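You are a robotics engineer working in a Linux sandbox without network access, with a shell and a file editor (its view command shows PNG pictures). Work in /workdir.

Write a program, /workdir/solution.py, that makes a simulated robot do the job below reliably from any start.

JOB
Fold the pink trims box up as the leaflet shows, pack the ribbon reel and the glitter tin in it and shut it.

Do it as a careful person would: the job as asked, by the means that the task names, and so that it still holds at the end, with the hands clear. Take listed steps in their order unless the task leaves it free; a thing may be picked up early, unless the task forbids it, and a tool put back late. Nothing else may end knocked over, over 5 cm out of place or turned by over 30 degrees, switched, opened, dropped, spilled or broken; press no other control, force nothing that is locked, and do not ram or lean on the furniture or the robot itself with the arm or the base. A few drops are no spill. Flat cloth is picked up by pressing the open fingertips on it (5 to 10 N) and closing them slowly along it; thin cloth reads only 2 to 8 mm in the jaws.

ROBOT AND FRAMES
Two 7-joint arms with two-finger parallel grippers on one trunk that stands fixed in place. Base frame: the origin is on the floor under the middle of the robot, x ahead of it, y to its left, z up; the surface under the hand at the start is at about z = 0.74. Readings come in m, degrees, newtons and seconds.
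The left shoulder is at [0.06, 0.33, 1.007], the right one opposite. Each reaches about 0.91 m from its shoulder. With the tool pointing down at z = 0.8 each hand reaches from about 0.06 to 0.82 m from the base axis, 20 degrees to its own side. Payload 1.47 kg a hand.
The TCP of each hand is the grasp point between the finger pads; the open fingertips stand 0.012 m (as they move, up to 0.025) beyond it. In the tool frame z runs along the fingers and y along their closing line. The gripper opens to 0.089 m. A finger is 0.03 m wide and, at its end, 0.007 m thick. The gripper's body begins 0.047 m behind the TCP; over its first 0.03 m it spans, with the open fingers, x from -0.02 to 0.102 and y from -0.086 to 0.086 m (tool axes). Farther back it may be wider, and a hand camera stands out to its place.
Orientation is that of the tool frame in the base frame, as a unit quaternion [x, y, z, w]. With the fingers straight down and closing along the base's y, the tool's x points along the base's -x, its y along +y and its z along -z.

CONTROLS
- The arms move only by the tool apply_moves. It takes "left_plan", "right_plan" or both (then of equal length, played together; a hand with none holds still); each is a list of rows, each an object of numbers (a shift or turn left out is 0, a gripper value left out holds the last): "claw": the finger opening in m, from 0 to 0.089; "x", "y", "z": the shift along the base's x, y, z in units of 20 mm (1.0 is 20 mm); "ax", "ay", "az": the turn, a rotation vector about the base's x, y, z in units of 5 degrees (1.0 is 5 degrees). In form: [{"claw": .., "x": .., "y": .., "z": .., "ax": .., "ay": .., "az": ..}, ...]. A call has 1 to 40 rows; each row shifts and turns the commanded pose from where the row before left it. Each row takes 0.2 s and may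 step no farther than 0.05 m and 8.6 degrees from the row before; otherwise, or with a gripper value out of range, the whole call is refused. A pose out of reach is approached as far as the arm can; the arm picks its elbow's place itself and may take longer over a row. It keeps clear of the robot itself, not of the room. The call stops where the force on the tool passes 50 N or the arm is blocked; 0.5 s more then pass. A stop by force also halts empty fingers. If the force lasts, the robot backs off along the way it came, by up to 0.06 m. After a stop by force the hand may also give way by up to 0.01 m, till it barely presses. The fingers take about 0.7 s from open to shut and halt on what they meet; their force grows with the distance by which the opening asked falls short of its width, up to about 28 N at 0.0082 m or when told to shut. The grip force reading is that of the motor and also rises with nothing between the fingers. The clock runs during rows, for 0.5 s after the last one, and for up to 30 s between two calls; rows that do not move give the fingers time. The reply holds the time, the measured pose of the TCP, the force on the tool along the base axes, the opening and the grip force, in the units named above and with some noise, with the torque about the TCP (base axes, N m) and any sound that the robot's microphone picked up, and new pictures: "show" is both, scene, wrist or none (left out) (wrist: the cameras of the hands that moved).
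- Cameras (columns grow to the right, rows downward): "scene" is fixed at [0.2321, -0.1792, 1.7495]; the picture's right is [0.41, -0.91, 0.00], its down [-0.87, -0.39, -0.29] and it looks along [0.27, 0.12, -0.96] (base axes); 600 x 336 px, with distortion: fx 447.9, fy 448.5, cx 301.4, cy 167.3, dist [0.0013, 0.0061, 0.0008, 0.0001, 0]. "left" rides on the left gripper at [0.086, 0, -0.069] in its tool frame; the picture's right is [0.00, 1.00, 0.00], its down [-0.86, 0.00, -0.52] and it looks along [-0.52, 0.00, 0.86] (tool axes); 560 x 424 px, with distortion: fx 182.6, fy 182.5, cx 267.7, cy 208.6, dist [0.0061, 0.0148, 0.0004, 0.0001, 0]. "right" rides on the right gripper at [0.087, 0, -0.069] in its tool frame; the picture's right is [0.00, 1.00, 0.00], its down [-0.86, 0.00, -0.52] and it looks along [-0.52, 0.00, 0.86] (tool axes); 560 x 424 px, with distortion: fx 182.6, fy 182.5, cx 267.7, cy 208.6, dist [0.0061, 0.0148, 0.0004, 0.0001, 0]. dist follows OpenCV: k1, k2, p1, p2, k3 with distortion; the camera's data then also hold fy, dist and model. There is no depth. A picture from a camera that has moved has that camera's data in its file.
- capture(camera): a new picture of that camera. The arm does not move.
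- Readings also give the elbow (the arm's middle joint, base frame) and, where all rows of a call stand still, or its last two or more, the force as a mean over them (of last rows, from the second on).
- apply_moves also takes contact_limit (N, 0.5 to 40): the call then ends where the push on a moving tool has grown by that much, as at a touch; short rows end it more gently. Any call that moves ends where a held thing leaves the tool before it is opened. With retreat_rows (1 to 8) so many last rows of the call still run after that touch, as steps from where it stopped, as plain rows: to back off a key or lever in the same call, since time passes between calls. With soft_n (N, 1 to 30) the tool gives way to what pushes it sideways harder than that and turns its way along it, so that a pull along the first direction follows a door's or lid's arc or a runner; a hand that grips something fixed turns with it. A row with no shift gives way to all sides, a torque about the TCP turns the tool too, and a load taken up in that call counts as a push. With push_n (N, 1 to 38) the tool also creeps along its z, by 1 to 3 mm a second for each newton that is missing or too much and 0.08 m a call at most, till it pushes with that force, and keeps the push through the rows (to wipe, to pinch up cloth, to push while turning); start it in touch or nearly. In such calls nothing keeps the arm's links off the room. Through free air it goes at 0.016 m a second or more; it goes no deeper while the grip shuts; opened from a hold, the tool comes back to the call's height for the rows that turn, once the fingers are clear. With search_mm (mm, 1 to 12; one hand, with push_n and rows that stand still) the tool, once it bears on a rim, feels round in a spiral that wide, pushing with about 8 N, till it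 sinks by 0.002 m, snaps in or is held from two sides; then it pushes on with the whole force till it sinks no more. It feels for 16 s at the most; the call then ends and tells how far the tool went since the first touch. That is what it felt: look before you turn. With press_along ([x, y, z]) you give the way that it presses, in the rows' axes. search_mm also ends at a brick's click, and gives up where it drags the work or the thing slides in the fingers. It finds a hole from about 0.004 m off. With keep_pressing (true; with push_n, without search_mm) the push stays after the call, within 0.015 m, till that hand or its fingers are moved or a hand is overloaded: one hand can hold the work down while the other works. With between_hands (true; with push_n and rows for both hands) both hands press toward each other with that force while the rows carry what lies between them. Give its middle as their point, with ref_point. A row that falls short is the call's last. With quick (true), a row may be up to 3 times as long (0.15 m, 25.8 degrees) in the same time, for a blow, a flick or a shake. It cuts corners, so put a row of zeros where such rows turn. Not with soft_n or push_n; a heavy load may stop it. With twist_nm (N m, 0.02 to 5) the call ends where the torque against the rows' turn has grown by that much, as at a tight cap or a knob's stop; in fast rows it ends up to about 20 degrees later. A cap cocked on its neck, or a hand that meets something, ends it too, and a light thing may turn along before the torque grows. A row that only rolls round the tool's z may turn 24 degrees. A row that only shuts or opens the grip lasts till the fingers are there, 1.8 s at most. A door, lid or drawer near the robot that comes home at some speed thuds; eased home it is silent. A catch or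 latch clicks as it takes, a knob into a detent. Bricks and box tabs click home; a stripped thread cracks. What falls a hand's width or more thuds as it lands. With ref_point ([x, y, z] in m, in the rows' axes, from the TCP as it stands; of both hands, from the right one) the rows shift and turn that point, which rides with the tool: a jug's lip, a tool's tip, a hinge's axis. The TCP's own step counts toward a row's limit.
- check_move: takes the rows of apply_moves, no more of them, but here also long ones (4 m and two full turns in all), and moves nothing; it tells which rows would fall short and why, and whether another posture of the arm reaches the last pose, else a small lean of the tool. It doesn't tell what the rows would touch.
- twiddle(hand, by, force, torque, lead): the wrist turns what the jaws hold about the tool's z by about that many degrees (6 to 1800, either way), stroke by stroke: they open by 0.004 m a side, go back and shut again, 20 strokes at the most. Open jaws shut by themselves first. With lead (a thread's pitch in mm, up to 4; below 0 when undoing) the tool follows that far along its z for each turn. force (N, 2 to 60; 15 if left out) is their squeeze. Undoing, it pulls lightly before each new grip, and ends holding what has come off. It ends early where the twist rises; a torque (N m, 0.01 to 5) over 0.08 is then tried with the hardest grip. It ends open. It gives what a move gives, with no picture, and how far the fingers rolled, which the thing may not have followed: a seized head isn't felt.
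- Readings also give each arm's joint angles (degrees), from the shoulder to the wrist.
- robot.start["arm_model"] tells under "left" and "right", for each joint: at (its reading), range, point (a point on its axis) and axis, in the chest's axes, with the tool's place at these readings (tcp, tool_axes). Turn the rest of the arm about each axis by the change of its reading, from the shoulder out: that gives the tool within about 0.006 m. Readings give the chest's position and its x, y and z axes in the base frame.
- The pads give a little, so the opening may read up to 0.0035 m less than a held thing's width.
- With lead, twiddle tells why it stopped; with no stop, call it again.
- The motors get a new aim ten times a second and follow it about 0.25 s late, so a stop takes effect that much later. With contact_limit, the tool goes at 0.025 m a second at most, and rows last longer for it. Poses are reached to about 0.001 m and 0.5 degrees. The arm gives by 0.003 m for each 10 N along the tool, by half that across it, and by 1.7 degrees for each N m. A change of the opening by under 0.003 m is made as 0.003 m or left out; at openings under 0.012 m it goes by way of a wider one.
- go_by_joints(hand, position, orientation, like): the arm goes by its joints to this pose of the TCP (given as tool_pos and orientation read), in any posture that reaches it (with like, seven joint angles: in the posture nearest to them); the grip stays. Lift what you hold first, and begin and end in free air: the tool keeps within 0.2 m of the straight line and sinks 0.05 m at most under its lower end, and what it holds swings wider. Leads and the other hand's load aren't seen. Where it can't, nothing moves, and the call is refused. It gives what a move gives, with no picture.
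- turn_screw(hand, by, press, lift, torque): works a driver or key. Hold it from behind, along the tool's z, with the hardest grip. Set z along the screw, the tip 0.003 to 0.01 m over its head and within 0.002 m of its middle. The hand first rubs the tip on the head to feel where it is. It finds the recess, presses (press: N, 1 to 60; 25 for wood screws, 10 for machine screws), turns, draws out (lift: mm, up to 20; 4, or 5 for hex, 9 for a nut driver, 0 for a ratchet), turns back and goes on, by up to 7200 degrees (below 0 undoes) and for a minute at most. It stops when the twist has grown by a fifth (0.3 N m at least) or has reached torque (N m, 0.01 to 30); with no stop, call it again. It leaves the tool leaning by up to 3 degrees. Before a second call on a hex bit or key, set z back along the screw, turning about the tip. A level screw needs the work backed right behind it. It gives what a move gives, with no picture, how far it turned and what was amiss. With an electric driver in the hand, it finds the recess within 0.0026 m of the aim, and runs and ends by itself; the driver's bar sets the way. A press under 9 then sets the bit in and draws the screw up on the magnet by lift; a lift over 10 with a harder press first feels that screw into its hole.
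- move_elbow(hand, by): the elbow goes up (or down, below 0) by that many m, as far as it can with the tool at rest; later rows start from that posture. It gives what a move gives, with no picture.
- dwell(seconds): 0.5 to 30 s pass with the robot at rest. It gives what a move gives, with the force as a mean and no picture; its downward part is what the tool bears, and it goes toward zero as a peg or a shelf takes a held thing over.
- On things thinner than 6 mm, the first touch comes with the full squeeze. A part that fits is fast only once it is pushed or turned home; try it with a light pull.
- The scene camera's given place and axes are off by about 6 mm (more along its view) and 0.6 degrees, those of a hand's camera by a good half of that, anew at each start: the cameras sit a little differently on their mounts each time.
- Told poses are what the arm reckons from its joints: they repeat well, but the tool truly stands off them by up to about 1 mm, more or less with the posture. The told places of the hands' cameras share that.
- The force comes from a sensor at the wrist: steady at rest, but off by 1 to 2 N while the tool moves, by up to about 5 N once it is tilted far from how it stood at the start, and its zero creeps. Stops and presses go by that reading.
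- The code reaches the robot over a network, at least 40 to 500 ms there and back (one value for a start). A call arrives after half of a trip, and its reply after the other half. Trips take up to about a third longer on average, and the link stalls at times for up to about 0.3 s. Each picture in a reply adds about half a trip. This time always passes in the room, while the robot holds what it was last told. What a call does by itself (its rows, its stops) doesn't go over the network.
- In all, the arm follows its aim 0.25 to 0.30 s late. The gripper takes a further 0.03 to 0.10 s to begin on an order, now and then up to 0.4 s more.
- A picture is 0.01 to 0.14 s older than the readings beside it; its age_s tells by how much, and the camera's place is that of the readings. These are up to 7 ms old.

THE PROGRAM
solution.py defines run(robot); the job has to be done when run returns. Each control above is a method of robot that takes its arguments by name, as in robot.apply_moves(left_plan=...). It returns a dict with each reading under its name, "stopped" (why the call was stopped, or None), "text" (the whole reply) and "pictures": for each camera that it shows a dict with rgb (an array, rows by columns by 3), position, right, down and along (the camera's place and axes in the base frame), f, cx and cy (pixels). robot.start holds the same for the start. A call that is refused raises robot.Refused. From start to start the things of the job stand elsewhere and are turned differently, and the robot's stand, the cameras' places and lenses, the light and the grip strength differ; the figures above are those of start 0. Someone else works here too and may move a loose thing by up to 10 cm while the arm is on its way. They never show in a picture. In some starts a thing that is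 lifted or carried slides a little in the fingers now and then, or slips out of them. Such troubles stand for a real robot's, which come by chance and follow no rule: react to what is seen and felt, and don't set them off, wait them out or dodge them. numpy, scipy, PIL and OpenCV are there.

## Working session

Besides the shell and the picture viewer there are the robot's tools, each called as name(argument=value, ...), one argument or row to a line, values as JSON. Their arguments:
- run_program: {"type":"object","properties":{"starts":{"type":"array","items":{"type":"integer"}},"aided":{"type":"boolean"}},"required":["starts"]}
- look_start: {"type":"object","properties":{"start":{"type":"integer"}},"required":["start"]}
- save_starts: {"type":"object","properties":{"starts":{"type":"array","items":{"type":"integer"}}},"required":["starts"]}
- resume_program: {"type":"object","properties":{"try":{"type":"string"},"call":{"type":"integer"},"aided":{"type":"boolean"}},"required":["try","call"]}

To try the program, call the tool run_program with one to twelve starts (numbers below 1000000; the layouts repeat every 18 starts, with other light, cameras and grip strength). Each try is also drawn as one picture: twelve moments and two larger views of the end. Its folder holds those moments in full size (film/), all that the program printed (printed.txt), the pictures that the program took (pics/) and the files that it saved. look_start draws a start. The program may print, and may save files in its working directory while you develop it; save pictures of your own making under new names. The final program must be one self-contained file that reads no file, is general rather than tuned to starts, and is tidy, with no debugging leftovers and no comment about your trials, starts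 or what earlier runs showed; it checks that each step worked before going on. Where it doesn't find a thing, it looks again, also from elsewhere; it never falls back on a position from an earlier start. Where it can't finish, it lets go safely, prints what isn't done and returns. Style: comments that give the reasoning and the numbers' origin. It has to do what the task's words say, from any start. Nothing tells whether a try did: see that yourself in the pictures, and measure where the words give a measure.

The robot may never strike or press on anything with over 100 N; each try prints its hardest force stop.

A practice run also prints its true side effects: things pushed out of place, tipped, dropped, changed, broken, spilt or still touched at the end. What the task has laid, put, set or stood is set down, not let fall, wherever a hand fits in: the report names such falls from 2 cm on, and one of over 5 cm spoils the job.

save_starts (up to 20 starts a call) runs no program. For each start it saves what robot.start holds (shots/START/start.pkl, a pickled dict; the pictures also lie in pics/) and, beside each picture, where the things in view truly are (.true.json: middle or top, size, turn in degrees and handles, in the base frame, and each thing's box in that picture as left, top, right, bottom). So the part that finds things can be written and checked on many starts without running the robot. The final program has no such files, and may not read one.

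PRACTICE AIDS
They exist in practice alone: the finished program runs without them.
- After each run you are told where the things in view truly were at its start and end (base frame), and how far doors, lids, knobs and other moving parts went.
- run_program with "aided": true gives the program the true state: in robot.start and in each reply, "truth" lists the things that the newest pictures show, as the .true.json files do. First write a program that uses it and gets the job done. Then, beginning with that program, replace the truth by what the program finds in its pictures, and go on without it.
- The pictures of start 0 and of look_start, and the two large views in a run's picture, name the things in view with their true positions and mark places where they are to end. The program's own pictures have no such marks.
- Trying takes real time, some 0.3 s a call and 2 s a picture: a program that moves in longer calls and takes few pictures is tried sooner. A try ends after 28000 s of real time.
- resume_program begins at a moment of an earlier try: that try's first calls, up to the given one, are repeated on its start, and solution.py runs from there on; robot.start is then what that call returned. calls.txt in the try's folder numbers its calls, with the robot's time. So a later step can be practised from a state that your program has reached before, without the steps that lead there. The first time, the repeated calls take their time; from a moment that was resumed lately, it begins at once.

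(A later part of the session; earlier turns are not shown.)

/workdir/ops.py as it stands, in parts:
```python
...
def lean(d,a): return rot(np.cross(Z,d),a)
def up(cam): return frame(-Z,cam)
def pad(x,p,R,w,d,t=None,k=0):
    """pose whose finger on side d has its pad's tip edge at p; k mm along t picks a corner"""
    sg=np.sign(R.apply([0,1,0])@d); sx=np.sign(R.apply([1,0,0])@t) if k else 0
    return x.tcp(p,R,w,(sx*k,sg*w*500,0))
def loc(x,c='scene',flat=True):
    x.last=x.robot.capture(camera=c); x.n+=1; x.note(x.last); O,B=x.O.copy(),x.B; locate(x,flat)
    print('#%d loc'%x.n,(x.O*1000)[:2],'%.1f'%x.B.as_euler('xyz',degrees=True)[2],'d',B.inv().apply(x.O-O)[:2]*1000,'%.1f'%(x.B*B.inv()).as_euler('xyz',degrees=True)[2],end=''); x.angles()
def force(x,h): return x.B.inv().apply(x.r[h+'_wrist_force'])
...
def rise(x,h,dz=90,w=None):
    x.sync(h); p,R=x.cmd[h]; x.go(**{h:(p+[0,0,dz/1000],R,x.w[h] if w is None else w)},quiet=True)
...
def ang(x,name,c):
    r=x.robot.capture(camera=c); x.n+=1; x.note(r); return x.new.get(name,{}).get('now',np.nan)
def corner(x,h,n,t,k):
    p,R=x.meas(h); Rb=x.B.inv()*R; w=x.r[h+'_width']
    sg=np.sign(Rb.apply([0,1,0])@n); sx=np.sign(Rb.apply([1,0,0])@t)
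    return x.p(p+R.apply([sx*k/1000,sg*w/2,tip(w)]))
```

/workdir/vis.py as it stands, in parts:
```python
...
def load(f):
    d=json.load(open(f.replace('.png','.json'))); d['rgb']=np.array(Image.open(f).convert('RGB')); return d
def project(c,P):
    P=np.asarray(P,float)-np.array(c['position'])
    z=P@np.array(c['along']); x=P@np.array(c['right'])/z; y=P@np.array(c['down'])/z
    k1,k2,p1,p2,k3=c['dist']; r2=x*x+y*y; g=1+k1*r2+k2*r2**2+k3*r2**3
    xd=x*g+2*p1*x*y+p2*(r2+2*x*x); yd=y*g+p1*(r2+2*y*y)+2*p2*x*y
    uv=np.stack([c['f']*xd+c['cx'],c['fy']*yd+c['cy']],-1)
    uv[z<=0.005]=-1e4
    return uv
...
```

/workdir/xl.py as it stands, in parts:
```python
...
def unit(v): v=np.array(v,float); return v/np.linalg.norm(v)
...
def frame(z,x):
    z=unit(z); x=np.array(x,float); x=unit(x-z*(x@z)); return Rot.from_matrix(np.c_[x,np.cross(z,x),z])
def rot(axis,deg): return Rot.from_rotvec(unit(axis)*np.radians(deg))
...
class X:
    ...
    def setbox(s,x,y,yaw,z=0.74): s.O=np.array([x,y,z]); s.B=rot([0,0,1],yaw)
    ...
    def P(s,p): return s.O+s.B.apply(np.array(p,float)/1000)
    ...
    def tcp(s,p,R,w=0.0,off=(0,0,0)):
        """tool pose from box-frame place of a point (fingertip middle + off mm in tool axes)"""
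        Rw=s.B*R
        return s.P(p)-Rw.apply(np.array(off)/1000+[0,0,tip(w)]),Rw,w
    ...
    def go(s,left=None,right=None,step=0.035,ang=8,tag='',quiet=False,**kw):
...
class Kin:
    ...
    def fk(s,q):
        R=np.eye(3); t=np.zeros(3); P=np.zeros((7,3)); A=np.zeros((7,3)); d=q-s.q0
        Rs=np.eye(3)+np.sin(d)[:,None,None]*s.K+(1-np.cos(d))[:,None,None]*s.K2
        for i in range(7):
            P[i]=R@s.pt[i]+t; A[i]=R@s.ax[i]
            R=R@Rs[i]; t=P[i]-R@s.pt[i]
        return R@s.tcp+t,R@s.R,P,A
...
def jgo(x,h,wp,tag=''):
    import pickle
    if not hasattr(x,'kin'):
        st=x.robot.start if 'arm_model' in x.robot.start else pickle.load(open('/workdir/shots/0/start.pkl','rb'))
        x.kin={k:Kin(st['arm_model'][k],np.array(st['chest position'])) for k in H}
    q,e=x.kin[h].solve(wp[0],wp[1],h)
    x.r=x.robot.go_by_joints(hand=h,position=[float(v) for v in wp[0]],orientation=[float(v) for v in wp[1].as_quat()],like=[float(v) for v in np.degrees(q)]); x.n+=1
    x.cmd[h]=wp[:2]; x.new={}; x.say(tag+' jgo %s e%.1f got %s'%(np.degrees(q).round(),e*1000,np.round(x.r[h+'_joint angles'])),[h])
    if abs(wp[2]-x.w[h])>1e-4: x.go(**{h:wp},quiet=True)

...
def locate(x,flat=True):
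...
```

View /workdir/runs/027_start0/film.png

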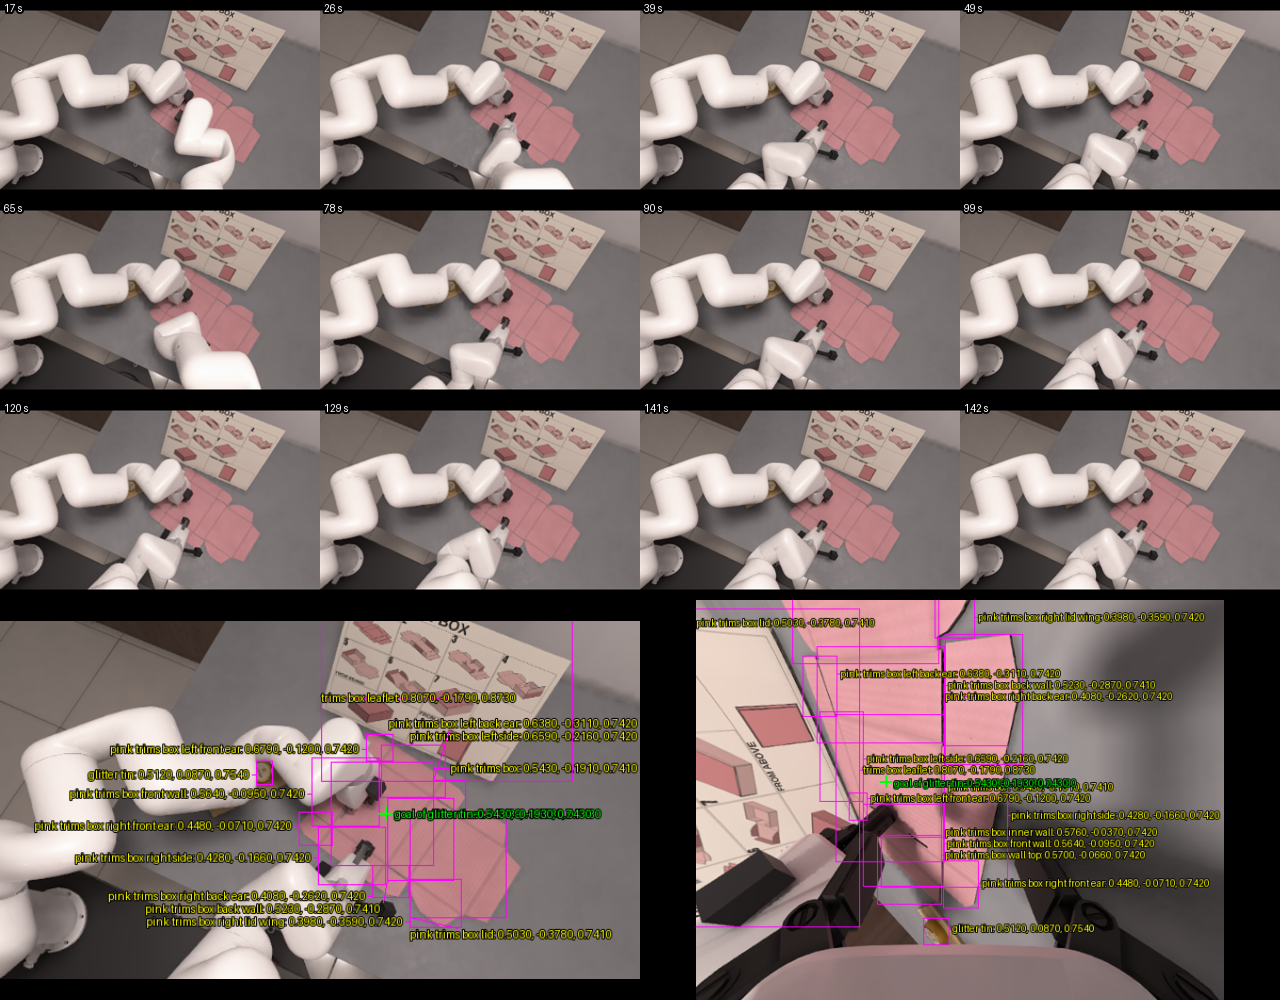

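```bash
cd /workdir && cat > solution.py <<'EOF'
import sys,os; sys.path.insert(0,'/workdir')
from ops import *
def run(robot):
    x=X(robot); q=x.truth['glitter tin']; print(q)
    x.setbox(*q['centre'][:2],180,0.746)
    R=up(U)
    x.go(left=x.tcp([0,0,60],R,0.06),quiet=True)
    for z in (17.5,16.5,15.5,14.5,13.5,12,10,7,3):
        p=x.tcp([0,0,z],R,0.046)
        x.go(left=(p[0],p[1],0.06,3),quiet=True)
        o=[]
        for w in (0.049,0.046,0.043,0.038):
            x.go(left=(p[0],p[1],w,2),quiet=True); o.append('%.1f/%.0fN'%(x.r['left_width']*1000,x.r['left_finger_force']))
        print(z,'%.1f'%corner(x,'left',V,U,0)[2],o,force(x,'left'))
        x.go(left=(p[0],p[1],0.06,2),quiet=True)
    x.go(left=x.tcp([0,0,60],R,0.06),show='wrist')
EOF
```

```text
(no output)
```

run_program(
  starts=[0],
  aided=true,
)

```text
start 0: the program ran to its end; ended at 78 s after 56 calls; force stops 0; side effects: none; picture: runs/029_start0/film.png
truly, at the start (base frame, m): pink trims box middle [0.537, -0.191, 0.741], turned 168.0 degrees; ribbon reel middle [0.443, 0.145, 0.755], turned -130.0 degrees; pink trims box inside top [0.536, -0.193, 0.743], turned 168.0 degrees; glitter tin middle [0.512, 0.087, 0.754], turned -130.0 degrees; pink trims box left lid wing middle [0.6, -0.404, 0.741], turned to 0.0 degrees (shut 90.0, open 0.0); pink trims box lid middle [0.496, -0.378, 0.741], turned to 0.0 degrees (shut 90.0, open 0.0); pink trims box back wall middle [0.516, -0.287, 0.741], turned to -0.0 degrees (shut 90.0, open 0.0); pink trims box left back ear middle [0.631, -0.312, 0.741], turned to 0.0 degrees (shut 90.0, open 0.0); pink trims box lid flap middle [0.477, -0.465, 0.741], turned to 0.0 degrees (shut 90.0, open 0.0); pink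 trims box right lid wing middle [0.391, -0.359, 0.741], turned to 0.0 degrees (shut 90.0, open 0.0); pink trims box left side middle [0.652, -0.217, 0.741], turned to -0.0 degrees (shut 90.0, open 0.0); ribbon board middle [0.477, 0.116, 0.743], turned -130.0 degrees; pink trims box right back ear middle [0.4, -0.262, 0.741], turned to 0.0 degrees (shut 90.0, open 0.0); pink trims box right side middle [0.421, -0.166, 0.741], turned to -0.0 degrees (shut 90.0, open 0.0); trims box leaflet middle [0.807, -0.179, 0.873], turned -92.0 degrees; pink trims box right front ear middle [0.442, -0.071, 0.741], turned to -0.0 degrees (shut 90.0, open 0.0)
truly, at the end (base frame, m): pink trims box middle [0.537, -0.191, 0.741], turned 168.0 degrees; ribbon reel middle [0.443, 0.145, 0.755], turned -130.0 degrees; pink trims box inside top [0.536, -0.193, 0.743], turned 168.0 degrees; glitter tin middle [0.513, 0.086, 0.754], turned -131.0 degrees; ribbon board middle [0.477, 0.116, 0.743], turned -130.0 degrees; pink trims box inner wall middle [0.57, -0.038, 0.741], turned to -0.0 degrees (shut 90.0, open 0.0); pink trims box wall top middle [0.564, -0.066, 0.741], turned to -0.0 degrees (shut 90.0, open 0.0); pink trims box right front ear middle [0.442, -0.071, 0.741], turned to -0.0 degrees (shut 90.0, open 0.0); pink trims box front wall middle [0.557, -0.095, 0.741], turned to -0.0 degrees (shut 90.0, open 0.0); pink trims box left lid wing middle [0.6, -0.404, 0.741], turned to 0.0 degrees (shut 90.0, open 0.0); pink trims box lid middle [0.496, -0.378, 0.741], turned to 0.0 degrees (shut 90.0, open 0.0); pink trims box back wall middle [0.516, -0.287, 0.741], turned to -0.0 degrees (shut 90.0, open 0.0); pink trims box left back ear middle [0.631, -0.312, 0.741], turned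 to 0.0 degrees (shut 90.0, open 0.0); pink trims box left front ear middle [0.673, -0.121, 0.741], turned to -0.0 degrees (shut 90.0, open 0.0); pink trims box lid flap middle [0.477, -0.465, 0.741], turned to 0.0 degrees (shut 90.0, open 0.0); pink trims box right side middle [0.421, -0.166, 0.741], turned to -0.0 degrees (shut 90.0, open 0.0)
truly, parts that move: pink trims box left lid wing turns from 90 (shut) to 0 (open) degrees: 0 at the start, 0 to 0 on the way, 0 at the end; pink trims box lid turns from 90 (shut) to 0 (open) degrees: 0 at the start, 0 to 0 on the way, 0 at the end; pink trims box back wall turns from 90 (shut) to 0 (open) degrees: -0 at the start, -0 to -0 on the way, -0 at the end; pink trims box left back ear turns from 90 (shut) to 0 (open) degrees: 0 at the start, 0 to 0 on the way, 0 at the end; pink trims box lid flap turns from 90 (shut) to 0 (open) degrees: 0 at the start, 0 to 0 on the way, 0 at the end; pink trims box right lid wing turns from 90 (shut) to 0 (open) degrees: 0 at the start, 0 to 0 on the way, 0 at the end; pink trims box left side turns from 90 (shut) to 0 (open) degrees: -0 at the start, -0 to -0 on the way, -0 at the end; pink trims box right back ear turns from 90 (shut) to 0 (open) degrees: 0 at the start, 0 to 0 on the way, 0 at the end
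{'name': 'glitter tin', 'centre': [0.512, 0.087, 0.754], 'size': [0.048, 0.048, 0.017], 'yaw': -130.0, 'tilt': 0, 'foot_top_z': [0.746, 0.763]}
17.5 16.6 ['48.8/0N', '46.0/0N', '42.9/0N', '38.1/0N'] [-0.4  0.2  1.5]
16.5 16.7 ['48.8/0N', '46.0/0N', '42.9/0N', '38.1/0N'] [-0.9 -0.6  2.4]
15.5 16.5 ['49.3/0N', '46.4/0N', '43.6/1N', '37.6/1N'] [-0.2 -0.4  3.7]
14.5 14.8 ['48.8/0N', '46.9/2N', '46.9/16N', '46.9/22N'] [-0.1  0.3  0.2]
13.5 13.9 ['49.3/0N', '46.9/2N', '46.9/17N', '46.9/27N'] [-0.3 -0.1  0. ]
12 11.9 ['48.4/0N', '47.3/17N', '47.3/17N', '47.3/27N'] [-0.3  0.2  0. ]
10 10.1 ['48.8/0N', '47.5/17N', '47.5/17N', '47.5/27N'] [ 0.1 -0.1  0.1]
7 7.6 ['49.5/0N', '48.0/17N', '48.0/17N', '48.0/28N'] [-0.5  0.3 -0.1]
3 3.1 ['48.4/0N', '48.0/16N', '48.0/16N', '48.0/27N'] [-0.2  0.3  0.1]
#56  | l tip[ 0.4  0.2 60. ] e[ 0.3  0.2 -0.1] 0.2 F[-0.5 -0.2 -0.6] w60.5
```

```bash
cd /workdir && cat > solution.py <<'EOF'
import sys,os; sys.path.insert(0,'/workdir')
from ops import *
def run(robot):
    x=X(robot); x.w={'left':0,'right':0.089}; x.full=False
    loc(x); n,t,h=U,V,'right'; e=np.array([145,42,0.])
    def T(d,z,a,roll,yaw,k): return pad(x,e+n*d+t*k+Z*z,rot(Z,yaw)*lean(n,a)*lean(t,roll)*up(V),0.089,n,t,k)
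    x.go(right=T(8,20,4,0,-4,-15),quiet=True)
    for o,z0,a,r0,r1,Y in [(5,0.3,8,-3,15,5),(5,0.3,14,-3,15,8),(5,0.3,14,-3,15,15),(5,0.3,20,-3,15,15),(7,0.3,14,-3,15,15),(5,0.3,14,-8,15,12)]*2:
        zz=z0+3*np.sin(np.radians(a))-0.35
        x.go(right=[T(6,8,a,r0,-Y,-15),T(5,zz,a,r0,-Y,-15)+(3,),T(-o,zz,a,r0,-Y,-15)+(3,)],quiet=True)
        print((o,z0,a,r0,r1,Y),end=' ')
        def rep(k):
            c=corner(x,h,n,t,k); f=force(x,h)
            print('| %.1f %.1f F %.1f %.1f a %.1f'%(c[0]-145,c[2],f[0],f[2],x.new.get('right side',{}).get('now',np.nan)),end=' ')
        rep(-15)
        zA=zz+30*np.sin(np.radians(r1))
        x.go(right=[T(-o,zA,a,r1,-Y,-15)+(3,)],quiet=True,show='wrist'); rep(-15)
        x.go(right=[T(-o,zz,a,r1,5,15)+(2,)],quiet=True,show='wrist'); rep(15)
        x.go(right=[T(-o-2,z0+5,22,r1,5,15)+(3,)],quiet=True,show='wrist'); rep(15)
        x.go(right=T(8,7,18,0,0,-15)+(2,),quiet=True)
        print()
        ang(x,'','scene'); locate(x)
    loc(x); print(x.r['right_joint angles'])
EOF
```

```text
(no output)
```

resume_program(
  try="023_start0",
  call=6,
  aided=true,
)

```text
start 0: the program ran to its end; ended at 134 s after 75 calls; force stops 0; side effects: trims box is still touched; picture: runs/030_start0/film.png
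truly, at the start (base frame, m): pink trims box middle [0.537, -0.191, 0.741], turned 168.0 degrees; ribbon reel middle [0.443, 0.145, 0.755], turned -130.0 degrees; pink trims box inside top [0.536, -0.193, 0.743], turned 168.0 degrees; glitter tin middle [0.512, 0.087, 0.754], turned -130.0 degrees; pink trims box left lid wing middle [0.6, -0.404, 0.741], turned to 0.0 degrees (shut 90.0, open 0.0); pink trims box lid middle [0.496, -0.378, 0.741], turned to 0.0 degrees (shut 90.0, open 0.0); pink trims box back wall middle [0.516, -0.287, 0.741], turned to -0.0 degrees (shut 90.0, open 0.0); pink trims box left back ear middle [0.631, -0.312, 0.741], turned to 0.0 degrees (shut 90.0, open 0.0); pink trims box lid flap middle [0.477, -0.465, 0.741], turned to 0.0 degrees (shut 90.0, open 0.0); pink trims box right lid wing middle [0.391, -0.359, 0.741], turned to 0.0 degrees (shut 90.0, open 0.0); pink trims box left side middle [0.652, -0.217, 0.741], turned to -0.0 degrees (shut 90.0, open 0.0); ribbon board middle [0.477, 0.116, 0.743], turned -130.0 degrees; pink trims box right back ear middle [0.4, -0.262, 0.741], turned to 0.0 degrees (shut 90.0, open 0.0); pink trims box right side middle [0.421, -0.166, 0.741], turned to -0.0 degrees (shut 90.0, open 0.0); trims box leaflet middle [0.807, -0.179, 0.873], turned -92.0 degrees; pink trims box right front ear middle [0.442, -0.071, 0.741], turned to -0.0 degrees (shut 90.0, open 0.0)
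truly, at the end (base frame, m): pink trims box middle [0.542, -0.195, 0.741], turned 169.0 degrees; pink trims box inside top [0.542, -0.196, 0.743], turned 169.0 degrees; glitter tin middle [0.512, 0.087, 0.754], turned -130.0 degrees; pink trims box right side middle [0.426, -0.173, 0.742], turned to 0.8 degrees (shut 90.0, open 0.0); pink trims box front wall middle [0.56, -0.098, 0.742], turned to 0.1 degrees (shut 90.0, open 0.0); pink trims box right back ear middle [0.408, -0.269, 0.742], turned to 0.0 degrees (shut 90.0, open 0.0); pink trims box wall top middle [0.566, -0.069, 0.742], turned to -0.0 degrees (shut 90.0, open 0.0); pink trims box inner wall middle [0.571, -0.04, 0.742], turned to -0.0 degrees (shut 90.0, open 0.0); pink trims box right front ear middle [0.444, -0.077, 0.742], turned to 0.0 degrees (shut 90.0, open 0.0); pink trims box left side middle [0.658, -0.216, 0.742], turned to 0.1 degrees (shut 90.0, open 0.0); pink trims box left front ear middle [0.676, -0.121, 0.742], turned to 0.0 degrees (shut 90.0, open 0.0); pink trims box back wall middle [0.524, -0.291, 0.741], turned to 0.0 degrees (shut 90.0, open 0.0); pink trims box right lid wing middle [0.401, -0.366, 0.742], turned to 0.0 degrees (shut 90.0, open 0.0); pink trims box left back ear middle [0.64, -0.312, 0.742], turned to 0.0 degrees (shut 90.0, open 0.0); pink trims box lid middle [0.507, -0.383, 0.742], turned to -0.0 degrees (shut 90.0, open 0.0); trims box leaflet middle [0.807, -0.179, 0.873], turned -92.0 degrees
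truly, parts that move: pink trims box left lid wing turns from 90 (shut) to 0 (open) degrees: 0 at the start, 0 to 0 on the way, 0 at the end; pink trims box lid turns from 90 (shut) to 0 (open) degrees: 0 at the start, 0 to 0 on the way, -0 at the end; pink trims box back wall turns from 90 (shut) to 0 (open) degrees: -0 at the start, -0 to -0 on the way, 0 at the end; pink trims box left back ear turns from 90 (shut) to 0 (open) degrees: 0 at the start, 0 to 0 on the way, 0 at the end; pink trims box lid flap turns from 90 (shut) to 0 (open) degrees: 0 at the start, 0 to 0 on the way, -0 at the end; pink trims box right lid wing turns from 90 (shut) to 0 (open) degrees: 0 at the start, 0 to 0 on the way, 0 at the end; pink trims box left side turns from 90 (shut) to 0 (open) degrees: -0 at the start, -0 to 0.1 on the way, 0.1 at the end; pink trims box right back ear turns from 90 (shut) to 0 (open) degrees: 0 at the start, 0 to 0 on the way, 0 at the end
#1 loc [ 538.9 -193.6] 167.6 d [ 538.9 -193.6] 167.6    
(5, 0.3, 8, -3, 15, 5) | -2.0 1.0 F 5.8 3.1 a -0.0 | -2.8 8.7 F 5.1 2.5 a 6.6 | -2.5 0.9 F 5.0 2.3 a 4.3 | -4.4 4.7 F 5.1 0.1 a 4.7 
#9  | r tip[102.6  47.4  12.3] e[ 2.9 -0.4  0.1] 0.7 F[3.  0.6 2.1] w88.9 :: the right wrist leant on something, up to 6 N
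(5, 0.3, 14, -3, 15, 8) | -1.7 1.1 F 3.0 2.1 a 0.7 #10  | r tip[100.8  47.1  15.6] e[ 2.5 -0.3  0.2] 0.5 F[ 4.5 -0.3  2. ] w88.9 :: the right wrist leant on something, up to 7 N   RS=7 
| -2.5 8.9 F 4.5 2.0 a 7.2 | -2.3 1.2 F 5.6 1.5 a 0.1 | -4.5 4.6 F 5.2 -0.5 a 3.5 
(5, 0.3, 14, -3, 15, 15) | -1.6 1.0 F 2.1 0.4 a 0.4 | -3.2 9.0 F 0.1 0.3 a 0.7 | -1.6 1.0 F 3.0 2.1 a 0.5 | -2.6 5.2 F 5.3 -0.4 a 5.0 
(5, 0.3, 20, -3, 15, 15) | -1.7 1.7 F 3.0 3.4 a 0.6 | -3.7 8.6 F -0.5 2.1 a 0.8 | -1.6 1.8 F 2.7 4.9 a 0.6 | -2.4 4.3 F 5.3 -0.4 a 3.2 
(7, 0.3, 14, -3, 15, 15) | -1.6 1.1 F 3.1 2.1 a 1.0 | -2.9 8.5 F 0.6 3.0 a 1.1 | -1.6 1.3 F 2.2 3.3 a 1.0 | -2.3 4.1 F 5.4 -0.7 a 3.9 
#33  | r tip[115.6  49.5  13.7] e[14.5 -0.6  0.2] 2.3 F[-0.1  0.1  2.2] w88.9 :: right hand out of reach, approached as far as the arm can: row 7 (row 7: the arm would meet the other arm; short by 0.003 m and 0.0 degrees)
(5, 0.3, 14, -8, 15, 12) | 9.9 1.1 F -0.1 2.2 a 0.8 | 10.3 8.6 F 0.0 3.0 a 0.8 | 9.9 0.9 F 1.1 4.6 a 0.8 | 6.2 4.0 F 0.1 0.0 a 0.8 
(5, 0.3, 8, -3, 15, 5) | 10.1 0.6 F 1.5 2.7 a 0.8 | 9.8 8.6 F 0.6 4.5 a 0.8 | 9.6 0.6 F 2.0 4.8 a 0.8 | 6.5 4.7 F 0.1 0.1 a 0.8 
(5, 0.3, 14, -3, 15, 8) | 10.2 1.4 F 1.4 2.3 a 0.8 | 9.2 9.4 F 1.5 3.5 a 0.8 | 8.9 1.1 F 1.1 4.0 a 0.8 | 7.0 4.4 F 0.2 0.2 a 0.8 
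(5, 0.3, 14, -3, 15, 15) | 10.4 1.2 F 1.5 3.3 a 0.8 | 10.4 8.8 F 0.7 2.8 a 0.8 | 9.8 1.2 F 1.8 4.6 a 0.8 | 6.1 3.6 F -0.4 0.3 a 0.8 
(5, 0.3, 20, -3, 15, 15) | 10.5 1.8 F 2.1 3.4 a 0.8 | 10.1 9.0 F 0.9 2.8 a 0.8 | 9.4 0.4 F 1.3 3.4 a 0.8 | 6.1 4.0 F 0.2 -0.4 a 0.8 
(7, 0.3, 14, -3, 15, 15) | 7.5 1.1 F 1.5 3.2 a 0.8 | 7.0 9.2 F -0.1 2.9 a 0.8 | 7.8 0.7 F 2.5 5.5 a 0.8 | 4.5 3.9 F 0.4 0.1 a 0.8 
(5, 0.3, 14, -8, 15, 12) | 10.3 1.2 F 1.8 3.2 a 0.8 | 9.9 8.6 F -0.0 2.9 a 0.8 | 9.3 1.1 F 1.0 4.0 a 0.8 | 6.8 4.5 F 0.2 0.1 a 0.8 
#75 loc [ 542.  -194.5] 169.5 d [0. 0.] 0.0   RS=1 
[-37.8, 55.8, 80.4, 145.7, 84.1, -63.9, 29.6]
```

```bash
cd /workdir
python3 -c "
import pickle,numpy as np
np.set_printoptions(precision=4,suppress=True)
s=pickle.load(open('shots/0/start.pkl','rb'))
for h in ('left','right'):
  m=s['arm_model'][h]
  print(h,m['at']); print(np.c_[m['point'],m['axis']]); print(m['tcp'],m['tool_axes'])
"
cat > solution.py <<'EOF'
import sys,os,json; sys.path.insert(0,'/workdir')
from ops import *
def run(robot):
    x=X(robot); locate(x)
    # press-drag, two hands
    Rl=lean(-V,10)*up(-V); Rr=up(V)
    jgo(x,'left',x.tcp([0,-100,90],Rl,0)); jgo(x,'right',x.tcp([0,190,90],Rr,0))
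    x.go(left=[x.tcp([0,-100,15],Rl,0),x.tcp([0,-100,7],Rl,0)+(2,)],right=[x.tcp([0,190,12],Rr,0),x.tcp([0,190,4],Rr,0)+(2,)],quiet=True)
    x.go(left=x.cmd['left']+(0,4),right=x.cmd['right']+(0,4),push_n=8,press_along=[0,0,-1],tag='press')
    loc(x)
    rel={h:(x.p(x.cmd[h][0]),x.B.inv()*x.cmd[h][1]) for h in H}
    x.setbox(0.45,-0.2,180)
    x.go(**{h:(x.P(rel[h][0]),x.B*rel[h][1],0,14) for h in H},push_n=8,press_along=[0,0,-1],tag='drag')
    loc(x)
    rise(x,'left'); rise(x,'right')
    # look at the left wrist
    x.setbox(0,0,0,0)
    jgo(x,'left',(np.array([0.42,0.12,0.86]),frame(-Z,V),0.089))
    for p,cam in (((0.42,-0.22,1.05),V),((0.62,-0.15,1.0),V)):
        d=unit(np.array([0.40,0.14,1.03])-p); z=rot(np.cross(d,Z),-31).apply(d)
        R=frame(z,-Z) if 0 else frame(rot(np.cross(d,Z),31).apply(d),Z)
        jgo(x,'right',(np.array(p),R,0.089))
        r=robot.capture(camera='right'); print(json.dumps({h:x.r[h+'_joint angles'] for h in H}))
    jgo(x,'right',(np.array([0.42,-0.3,0.95]),frame(-Z,-V),0.089))
    robot.capture(camera='scene'); print(json.dumps({h:x.r[h+'_joint angles'] for h in H}))
EOF
```

```text
left [40.88, -8.05, -11.8, 112.25, -1.66, 75.66, -150.42]
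[[ 0.06    0.33    0.      0.      0.     -1.    ]
 [ 0.06    0.33    0.      0.6544  0.7561  0.    ]
 [ 0.029   0.3568  0.2901  0.1059 -0.0916 -0.9901]
 [ 0.0745  0.3317  0.2973  0.4875  0.8726 -0.0286]
 [ 0.3808  0.1602  0.2874 -0.8422  0.4787  0.2481]
 [ 0.3808  0.1602  0.2874  0.494   0.8695 -0.0006]
 [ 0.4468  0.1226  0.1903  0.0007  0.0003  1.    ]]
[0.4467, 0.1226, 0.0405] [[-1.0, 0.0004, 0.0007], [0.0004, 1.0, -0.0003], [-0.0007, -0.0003, -1.0]]
right [102.8, -38.68, -87.04, 105.5, -39.4, 79.71, -154.98]
[[ 0.06   -0.33    0.      0.      0.      1.    ]
 [ 0.06   -0.33    0.     -0.9751 -0.2216  0.    ]
 [ 0.1006 -0.5086  0.2287  0.1385 -0.6094  0.7807]
 [ 0.1512 -0.4949  0.2304 -0.2232  0.7488  0.6241]
 [ 0.4873 -0.3932  0.2286  0.8928  0.4141 -0.1775]
 [ 0.4873 -0.3932  0.2286 -0.4209  0.9071 -0.0007]
 [ 0.5564 -0.3612  0.1317  0.0013 -0.0002 -1.    ]]
[0.5566, -0.3612, -0.0181] [[-1.0, 0.0023, -0.0013], [0.0023, 1.0, -0.0002], [0.0013, -0.0002, -1.0]]
```

run_program(
  starts=[0],
  aided=true,
)

```text
start 0: the program crashed; ended at 30 s after 14 calls; force stops 0; side effects: none; picture: runs/031_start0/film.png
truly, at the start (base frame, m): pink trims box middle [0.537, -0.191, 0.741], turned 168.0 degrees; ribbon reel middle [0.443, 0.145, 0.755], turned -130.0 degrees; pink trims box inside top [0.536, -0.193, 0.743], turned 168.0 degrees; glitter tin middle [0.512, 0.087, 0.754], turned -130.0 degrees; pink trims box left lid wing middle [0.6, -0.404, 0.741], turned to 0.0 degrees (shut 90.0, open 0.0); pink trims box lid middle [0.496, -0.378, 0.741], turned to 0.0 degrees (shut 90.0, open 0.0); pink trims box back wall middle [0.516, -0.287, 0.741], turned to -0.0 degrees (shut 90.0, open 0.0); pink trims box left back ear middle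 [0.631, -0.312, 0.741], turned to 0.0 degrees (shut 90.0, open 0.0); pink trims box lid flap middle [0.477, -0.465, 0.741], turned to 0.0 degrees (shut 90.0, open 0.0); pink trims box right lid wing middle [0.391, -0.359, 0.741], turned to 0.0 degrees (shut 90.0, open 0.0); pink trims box left side middle [0.652, -0.217, 0.741], turned to -0.0 degrees (shut 90.0, open 0.0); ribbon board middle [0.477, 0.116, 0.743], turned -130.0 degrees; pink trims box right back ear middle [0.4, -0.262, 0.741], turned to 0.0 degrees (shut 90.0, open 0.0); pink trims box right side middle [0.421, -0.166, 0.741], turned to -0.0 degrees (shut 90.0, open 0.0); trims box leaflet middle [0.807, -0.179, 0.873], turned -92.0 degrees; pink trims box right front ear middle [0.442, -0.071, 0.741], turned to -0.0 degrees (shut 90.0, open 0.0)
truly, at the end (base frame, m): pink trims box middle [0.487, -0.198, 0.742], turned 173.0 degrees; ribbon reel middle [0.443, 0.145, 0.755], turned -130.0 degrees; pink trims box inside top [0.487, -0.2, 0.743], turned 173.0 degrees; glitter tin middle [0.512, 0.087, 0.754], turned -130.0 degrees; pink trims box lid middle [0.462, -0.388, 0.741], turned to 0.0 degrees (shut 90.0, open 0.0); ribbon board middle [0.477, 0.116, 0.743], turned -130.0 degrees; pink trims box lid flap middle [0.451, -0.476, 0.742], turned to 0.1 degrees (shut 90.0, open 0.0); pink trims box right lid wing middle [0.356, -0.378, 0.742], turned to 0.1 degrees (shut 90.0, open 0.0); pink trims box back wall middle [0.474, -0.296, 0.742], turned to -0.0 degrees (shut 90.0, open 0.0); pink trims box left lid wing middle [0.568, -0.405, 0.742], turned to 0.1 degrees (shut 90.0, open 0.0); pink trims box right back ear middle [0.357, -0.28, 0.742], turned to 0.0 degrees (shut 90.0, open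 0.0); pink trims box left back ear middle [0.591, -0.31, 0.742], turned to 0.0 degrees (shut 90.0, open 0.0); pink trims box inner wall middle [0.507, -0.042, 0.742], turned to -0.0 degrees (shut 90.0, open 0.0); pink trims box wall top middle [0.503, -0.071, 0.742], turned to 0.2 degrees (shut 90.0, open 0.0); pink trims box right front ear middle [0.382, -0.087, 0.742], turned to 0.1 degrees (shut 90.0, open 0.0); pink trims box right side middle [0.37, -0.183, 0.742], turned to 0.0 degrees (shut 90.0, open 0.0)
truly, parts that move: pink trims box left lid wing turns from 90 (shut) to 0 (open) degrees: 0 at the start, 0 to 0.1 on the way, 0.1 at the end; pink trims box lid turns from 90 (shut) to 0 (open) degrees: 0 at the start, 0 to 0.1 on the way, 0 at the end; pink trims box back wall turns from 90 (shut) to 0 (open) degrees: -0 at the start, -0.1 to -0 on the way, -0 at the end; pink trims box left back ear turns from 90 (shut) to 0 (open) degrees: 0 at the start, 0 to 0 on the way, 0 at the end; pink trims box lid flap turns from 90 (shut) to 0 (open) degrees: 0 at the start, 0 to 0.1 on the way, 0.1 at the end; pink trims box right lid wing turns from 90 (shut) to 0 (open) degrees: 0 at the start, 0 to 0.1 on the way, 0.1 at the end; pink trims box left side turns from 90 (shut) to 0 (open) degrees: -0 at the start, -0 to -0 on the way, -0 at the end; pink trims box right back ear turns from 90 (shut) to 0 (open) degrees: 0 at the start, 0 to 0 on the way, 0 at the end
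#1  jgo [ 37.  39.  -0.  82.  11.  55. 109.] e0.0 got [ 38.  39.  -1.  82.  12.  55. 108.] | l tip[  -0.3 -102.5  102.3] e[-0.3 -0.4  0.3] 0.1 F[-0.   0.1 -0.3] w88.9
#3  jgo [ -6.   4.  -0. 133.  -0.  44.  96.] e0.0 got [ -6.   4.  -1. 133.   0.  44.  96.] | r tip[  0.4 190.1 102. ] e[ 0.4  0.1 -0.2] 0.1 F[0.1 0.  0. ] w88.9
#6 press | l tip[ -1.1 -99.6   5. ] e[-1.   0.5 -2. ] 0.1 F[ 3.4 -1.3  8.2] w0.0 | r tip[ -0.3 189.9   3.2] e[-0.3 -0.  -0.8] 0.2 F[3.3 0.6 8.5] w0.0
#7 loc [ 536.7 -191.3] 167.7 d [-0.1  0.1] -0.1    
#8 drag | l tip[ -5.  -99.5   4.8] e[-3.9 -0.1 -0.2] 0.7 F[-3.4 -0.   7.7] w0.0 | r tip[ -3.4 189.5   3.1] e[-2.9 -0.5 -0.1] 0.5 F[-2.2 -1.   8.1] w0.0
#9 loc [ 487.1 -198.2] 172.8 d [-37.1  -1.8] -7.2    
#12  jgo [ 30.  -1.  -0. 137.  -0.  44. 120.] e0.0 got [ 34.  -1.  -4. 137.   0.  44. 120.] | l tip[420.  120.3 835.6] e[-0.1  0.4  0. ] 0.5 F[ 0.3 -0.3 -0.1] w0.0
Traceback (most recent call last):
  File "solution.py", line 22, in run
    jgo(x,'right',(np.array(p),R,0.089))
    ~~~^^^^^^^^^^^^^^^^^^^^^^^^^^^^^^^^^
  File "/workdir/xl.py", line 131, in jgo
    x.r=x.robot.go_by_joints(hand=h,position=[float(v) for v in wp[0]],orientation=[float(v) for v in wp[1].as_quat()],like=[float(v) for v in np.degrees(q)]); x.n+=1
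        ~~~~~~~~~~~~~~~~~~~~^^^^^^^^^^^^^^^^^^^^^^^^^^^^^^^^^^^^^^^^^^^^^^^^^^^^^^^^^^^^^^^^^^^^^^^^^^^^^^^^^^^^^^^^^^^^^^^^^^^^^^^^^^^^^^^^^^^^^^^^^^^^^^^^^^
Refused: it found no way there; nothing moved
```

```bash
cd /workdir
cat > tmp/armov.py <<'EOF'
import sys; sys.path.insert(0,'/workdir')
from xl import *; from vis import *
import pickle,cv2
ims=[]
for k in (0,2,5,12,8,14):
    s=pickle.load(open(f'shots/{k}/start.pkl','rb')); c=s['pictures']['scene']; S=1.6
    im=cv2.resize(c['rgb'],None,fx=S,fy=S,interpolation=cv2.INTER_CUBIC)
    for h in H:
        K=Kin(s['arm_model'][h],np.array(s['chest position'])); p,R,P,A=K.fk(K.q0)
        z=R[:,2]; pts=[(P[1],65),(P[3],65),(P[5],60),(P[5]+A[5]*0.06,5),(P[5]-A[5]*0.06,5),(P[6]-z*0.097,50),(P[6],42),(p-z*0.08,42),(p,10)]
        for q,r in pts:
            uv=project(c,q[None])[0]*S; d=(q-np.array(c['position']))@np.array(c['along'])
            cv2.circle(im,tuple(int(v) for v in uv),int(r/1000*c['f']/d*S),(255,0,0) if r!=5 else (0,0,255),1)
        uv=project(c,(P[5]+A[5]*0.06)[None])[0]*S; cv2.putText(im,'+',tuple(int(v) for v in uv),0,0.8,(0,0,255),2)
    ims.append(im)
Image.fromarray(np.vstack([np.hstack(ims[i:i+2]) for i in (0,2,4)])).save('tmp/m.png')
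EOF
python3 tmp/armov.py
```

```text
(no output)
```

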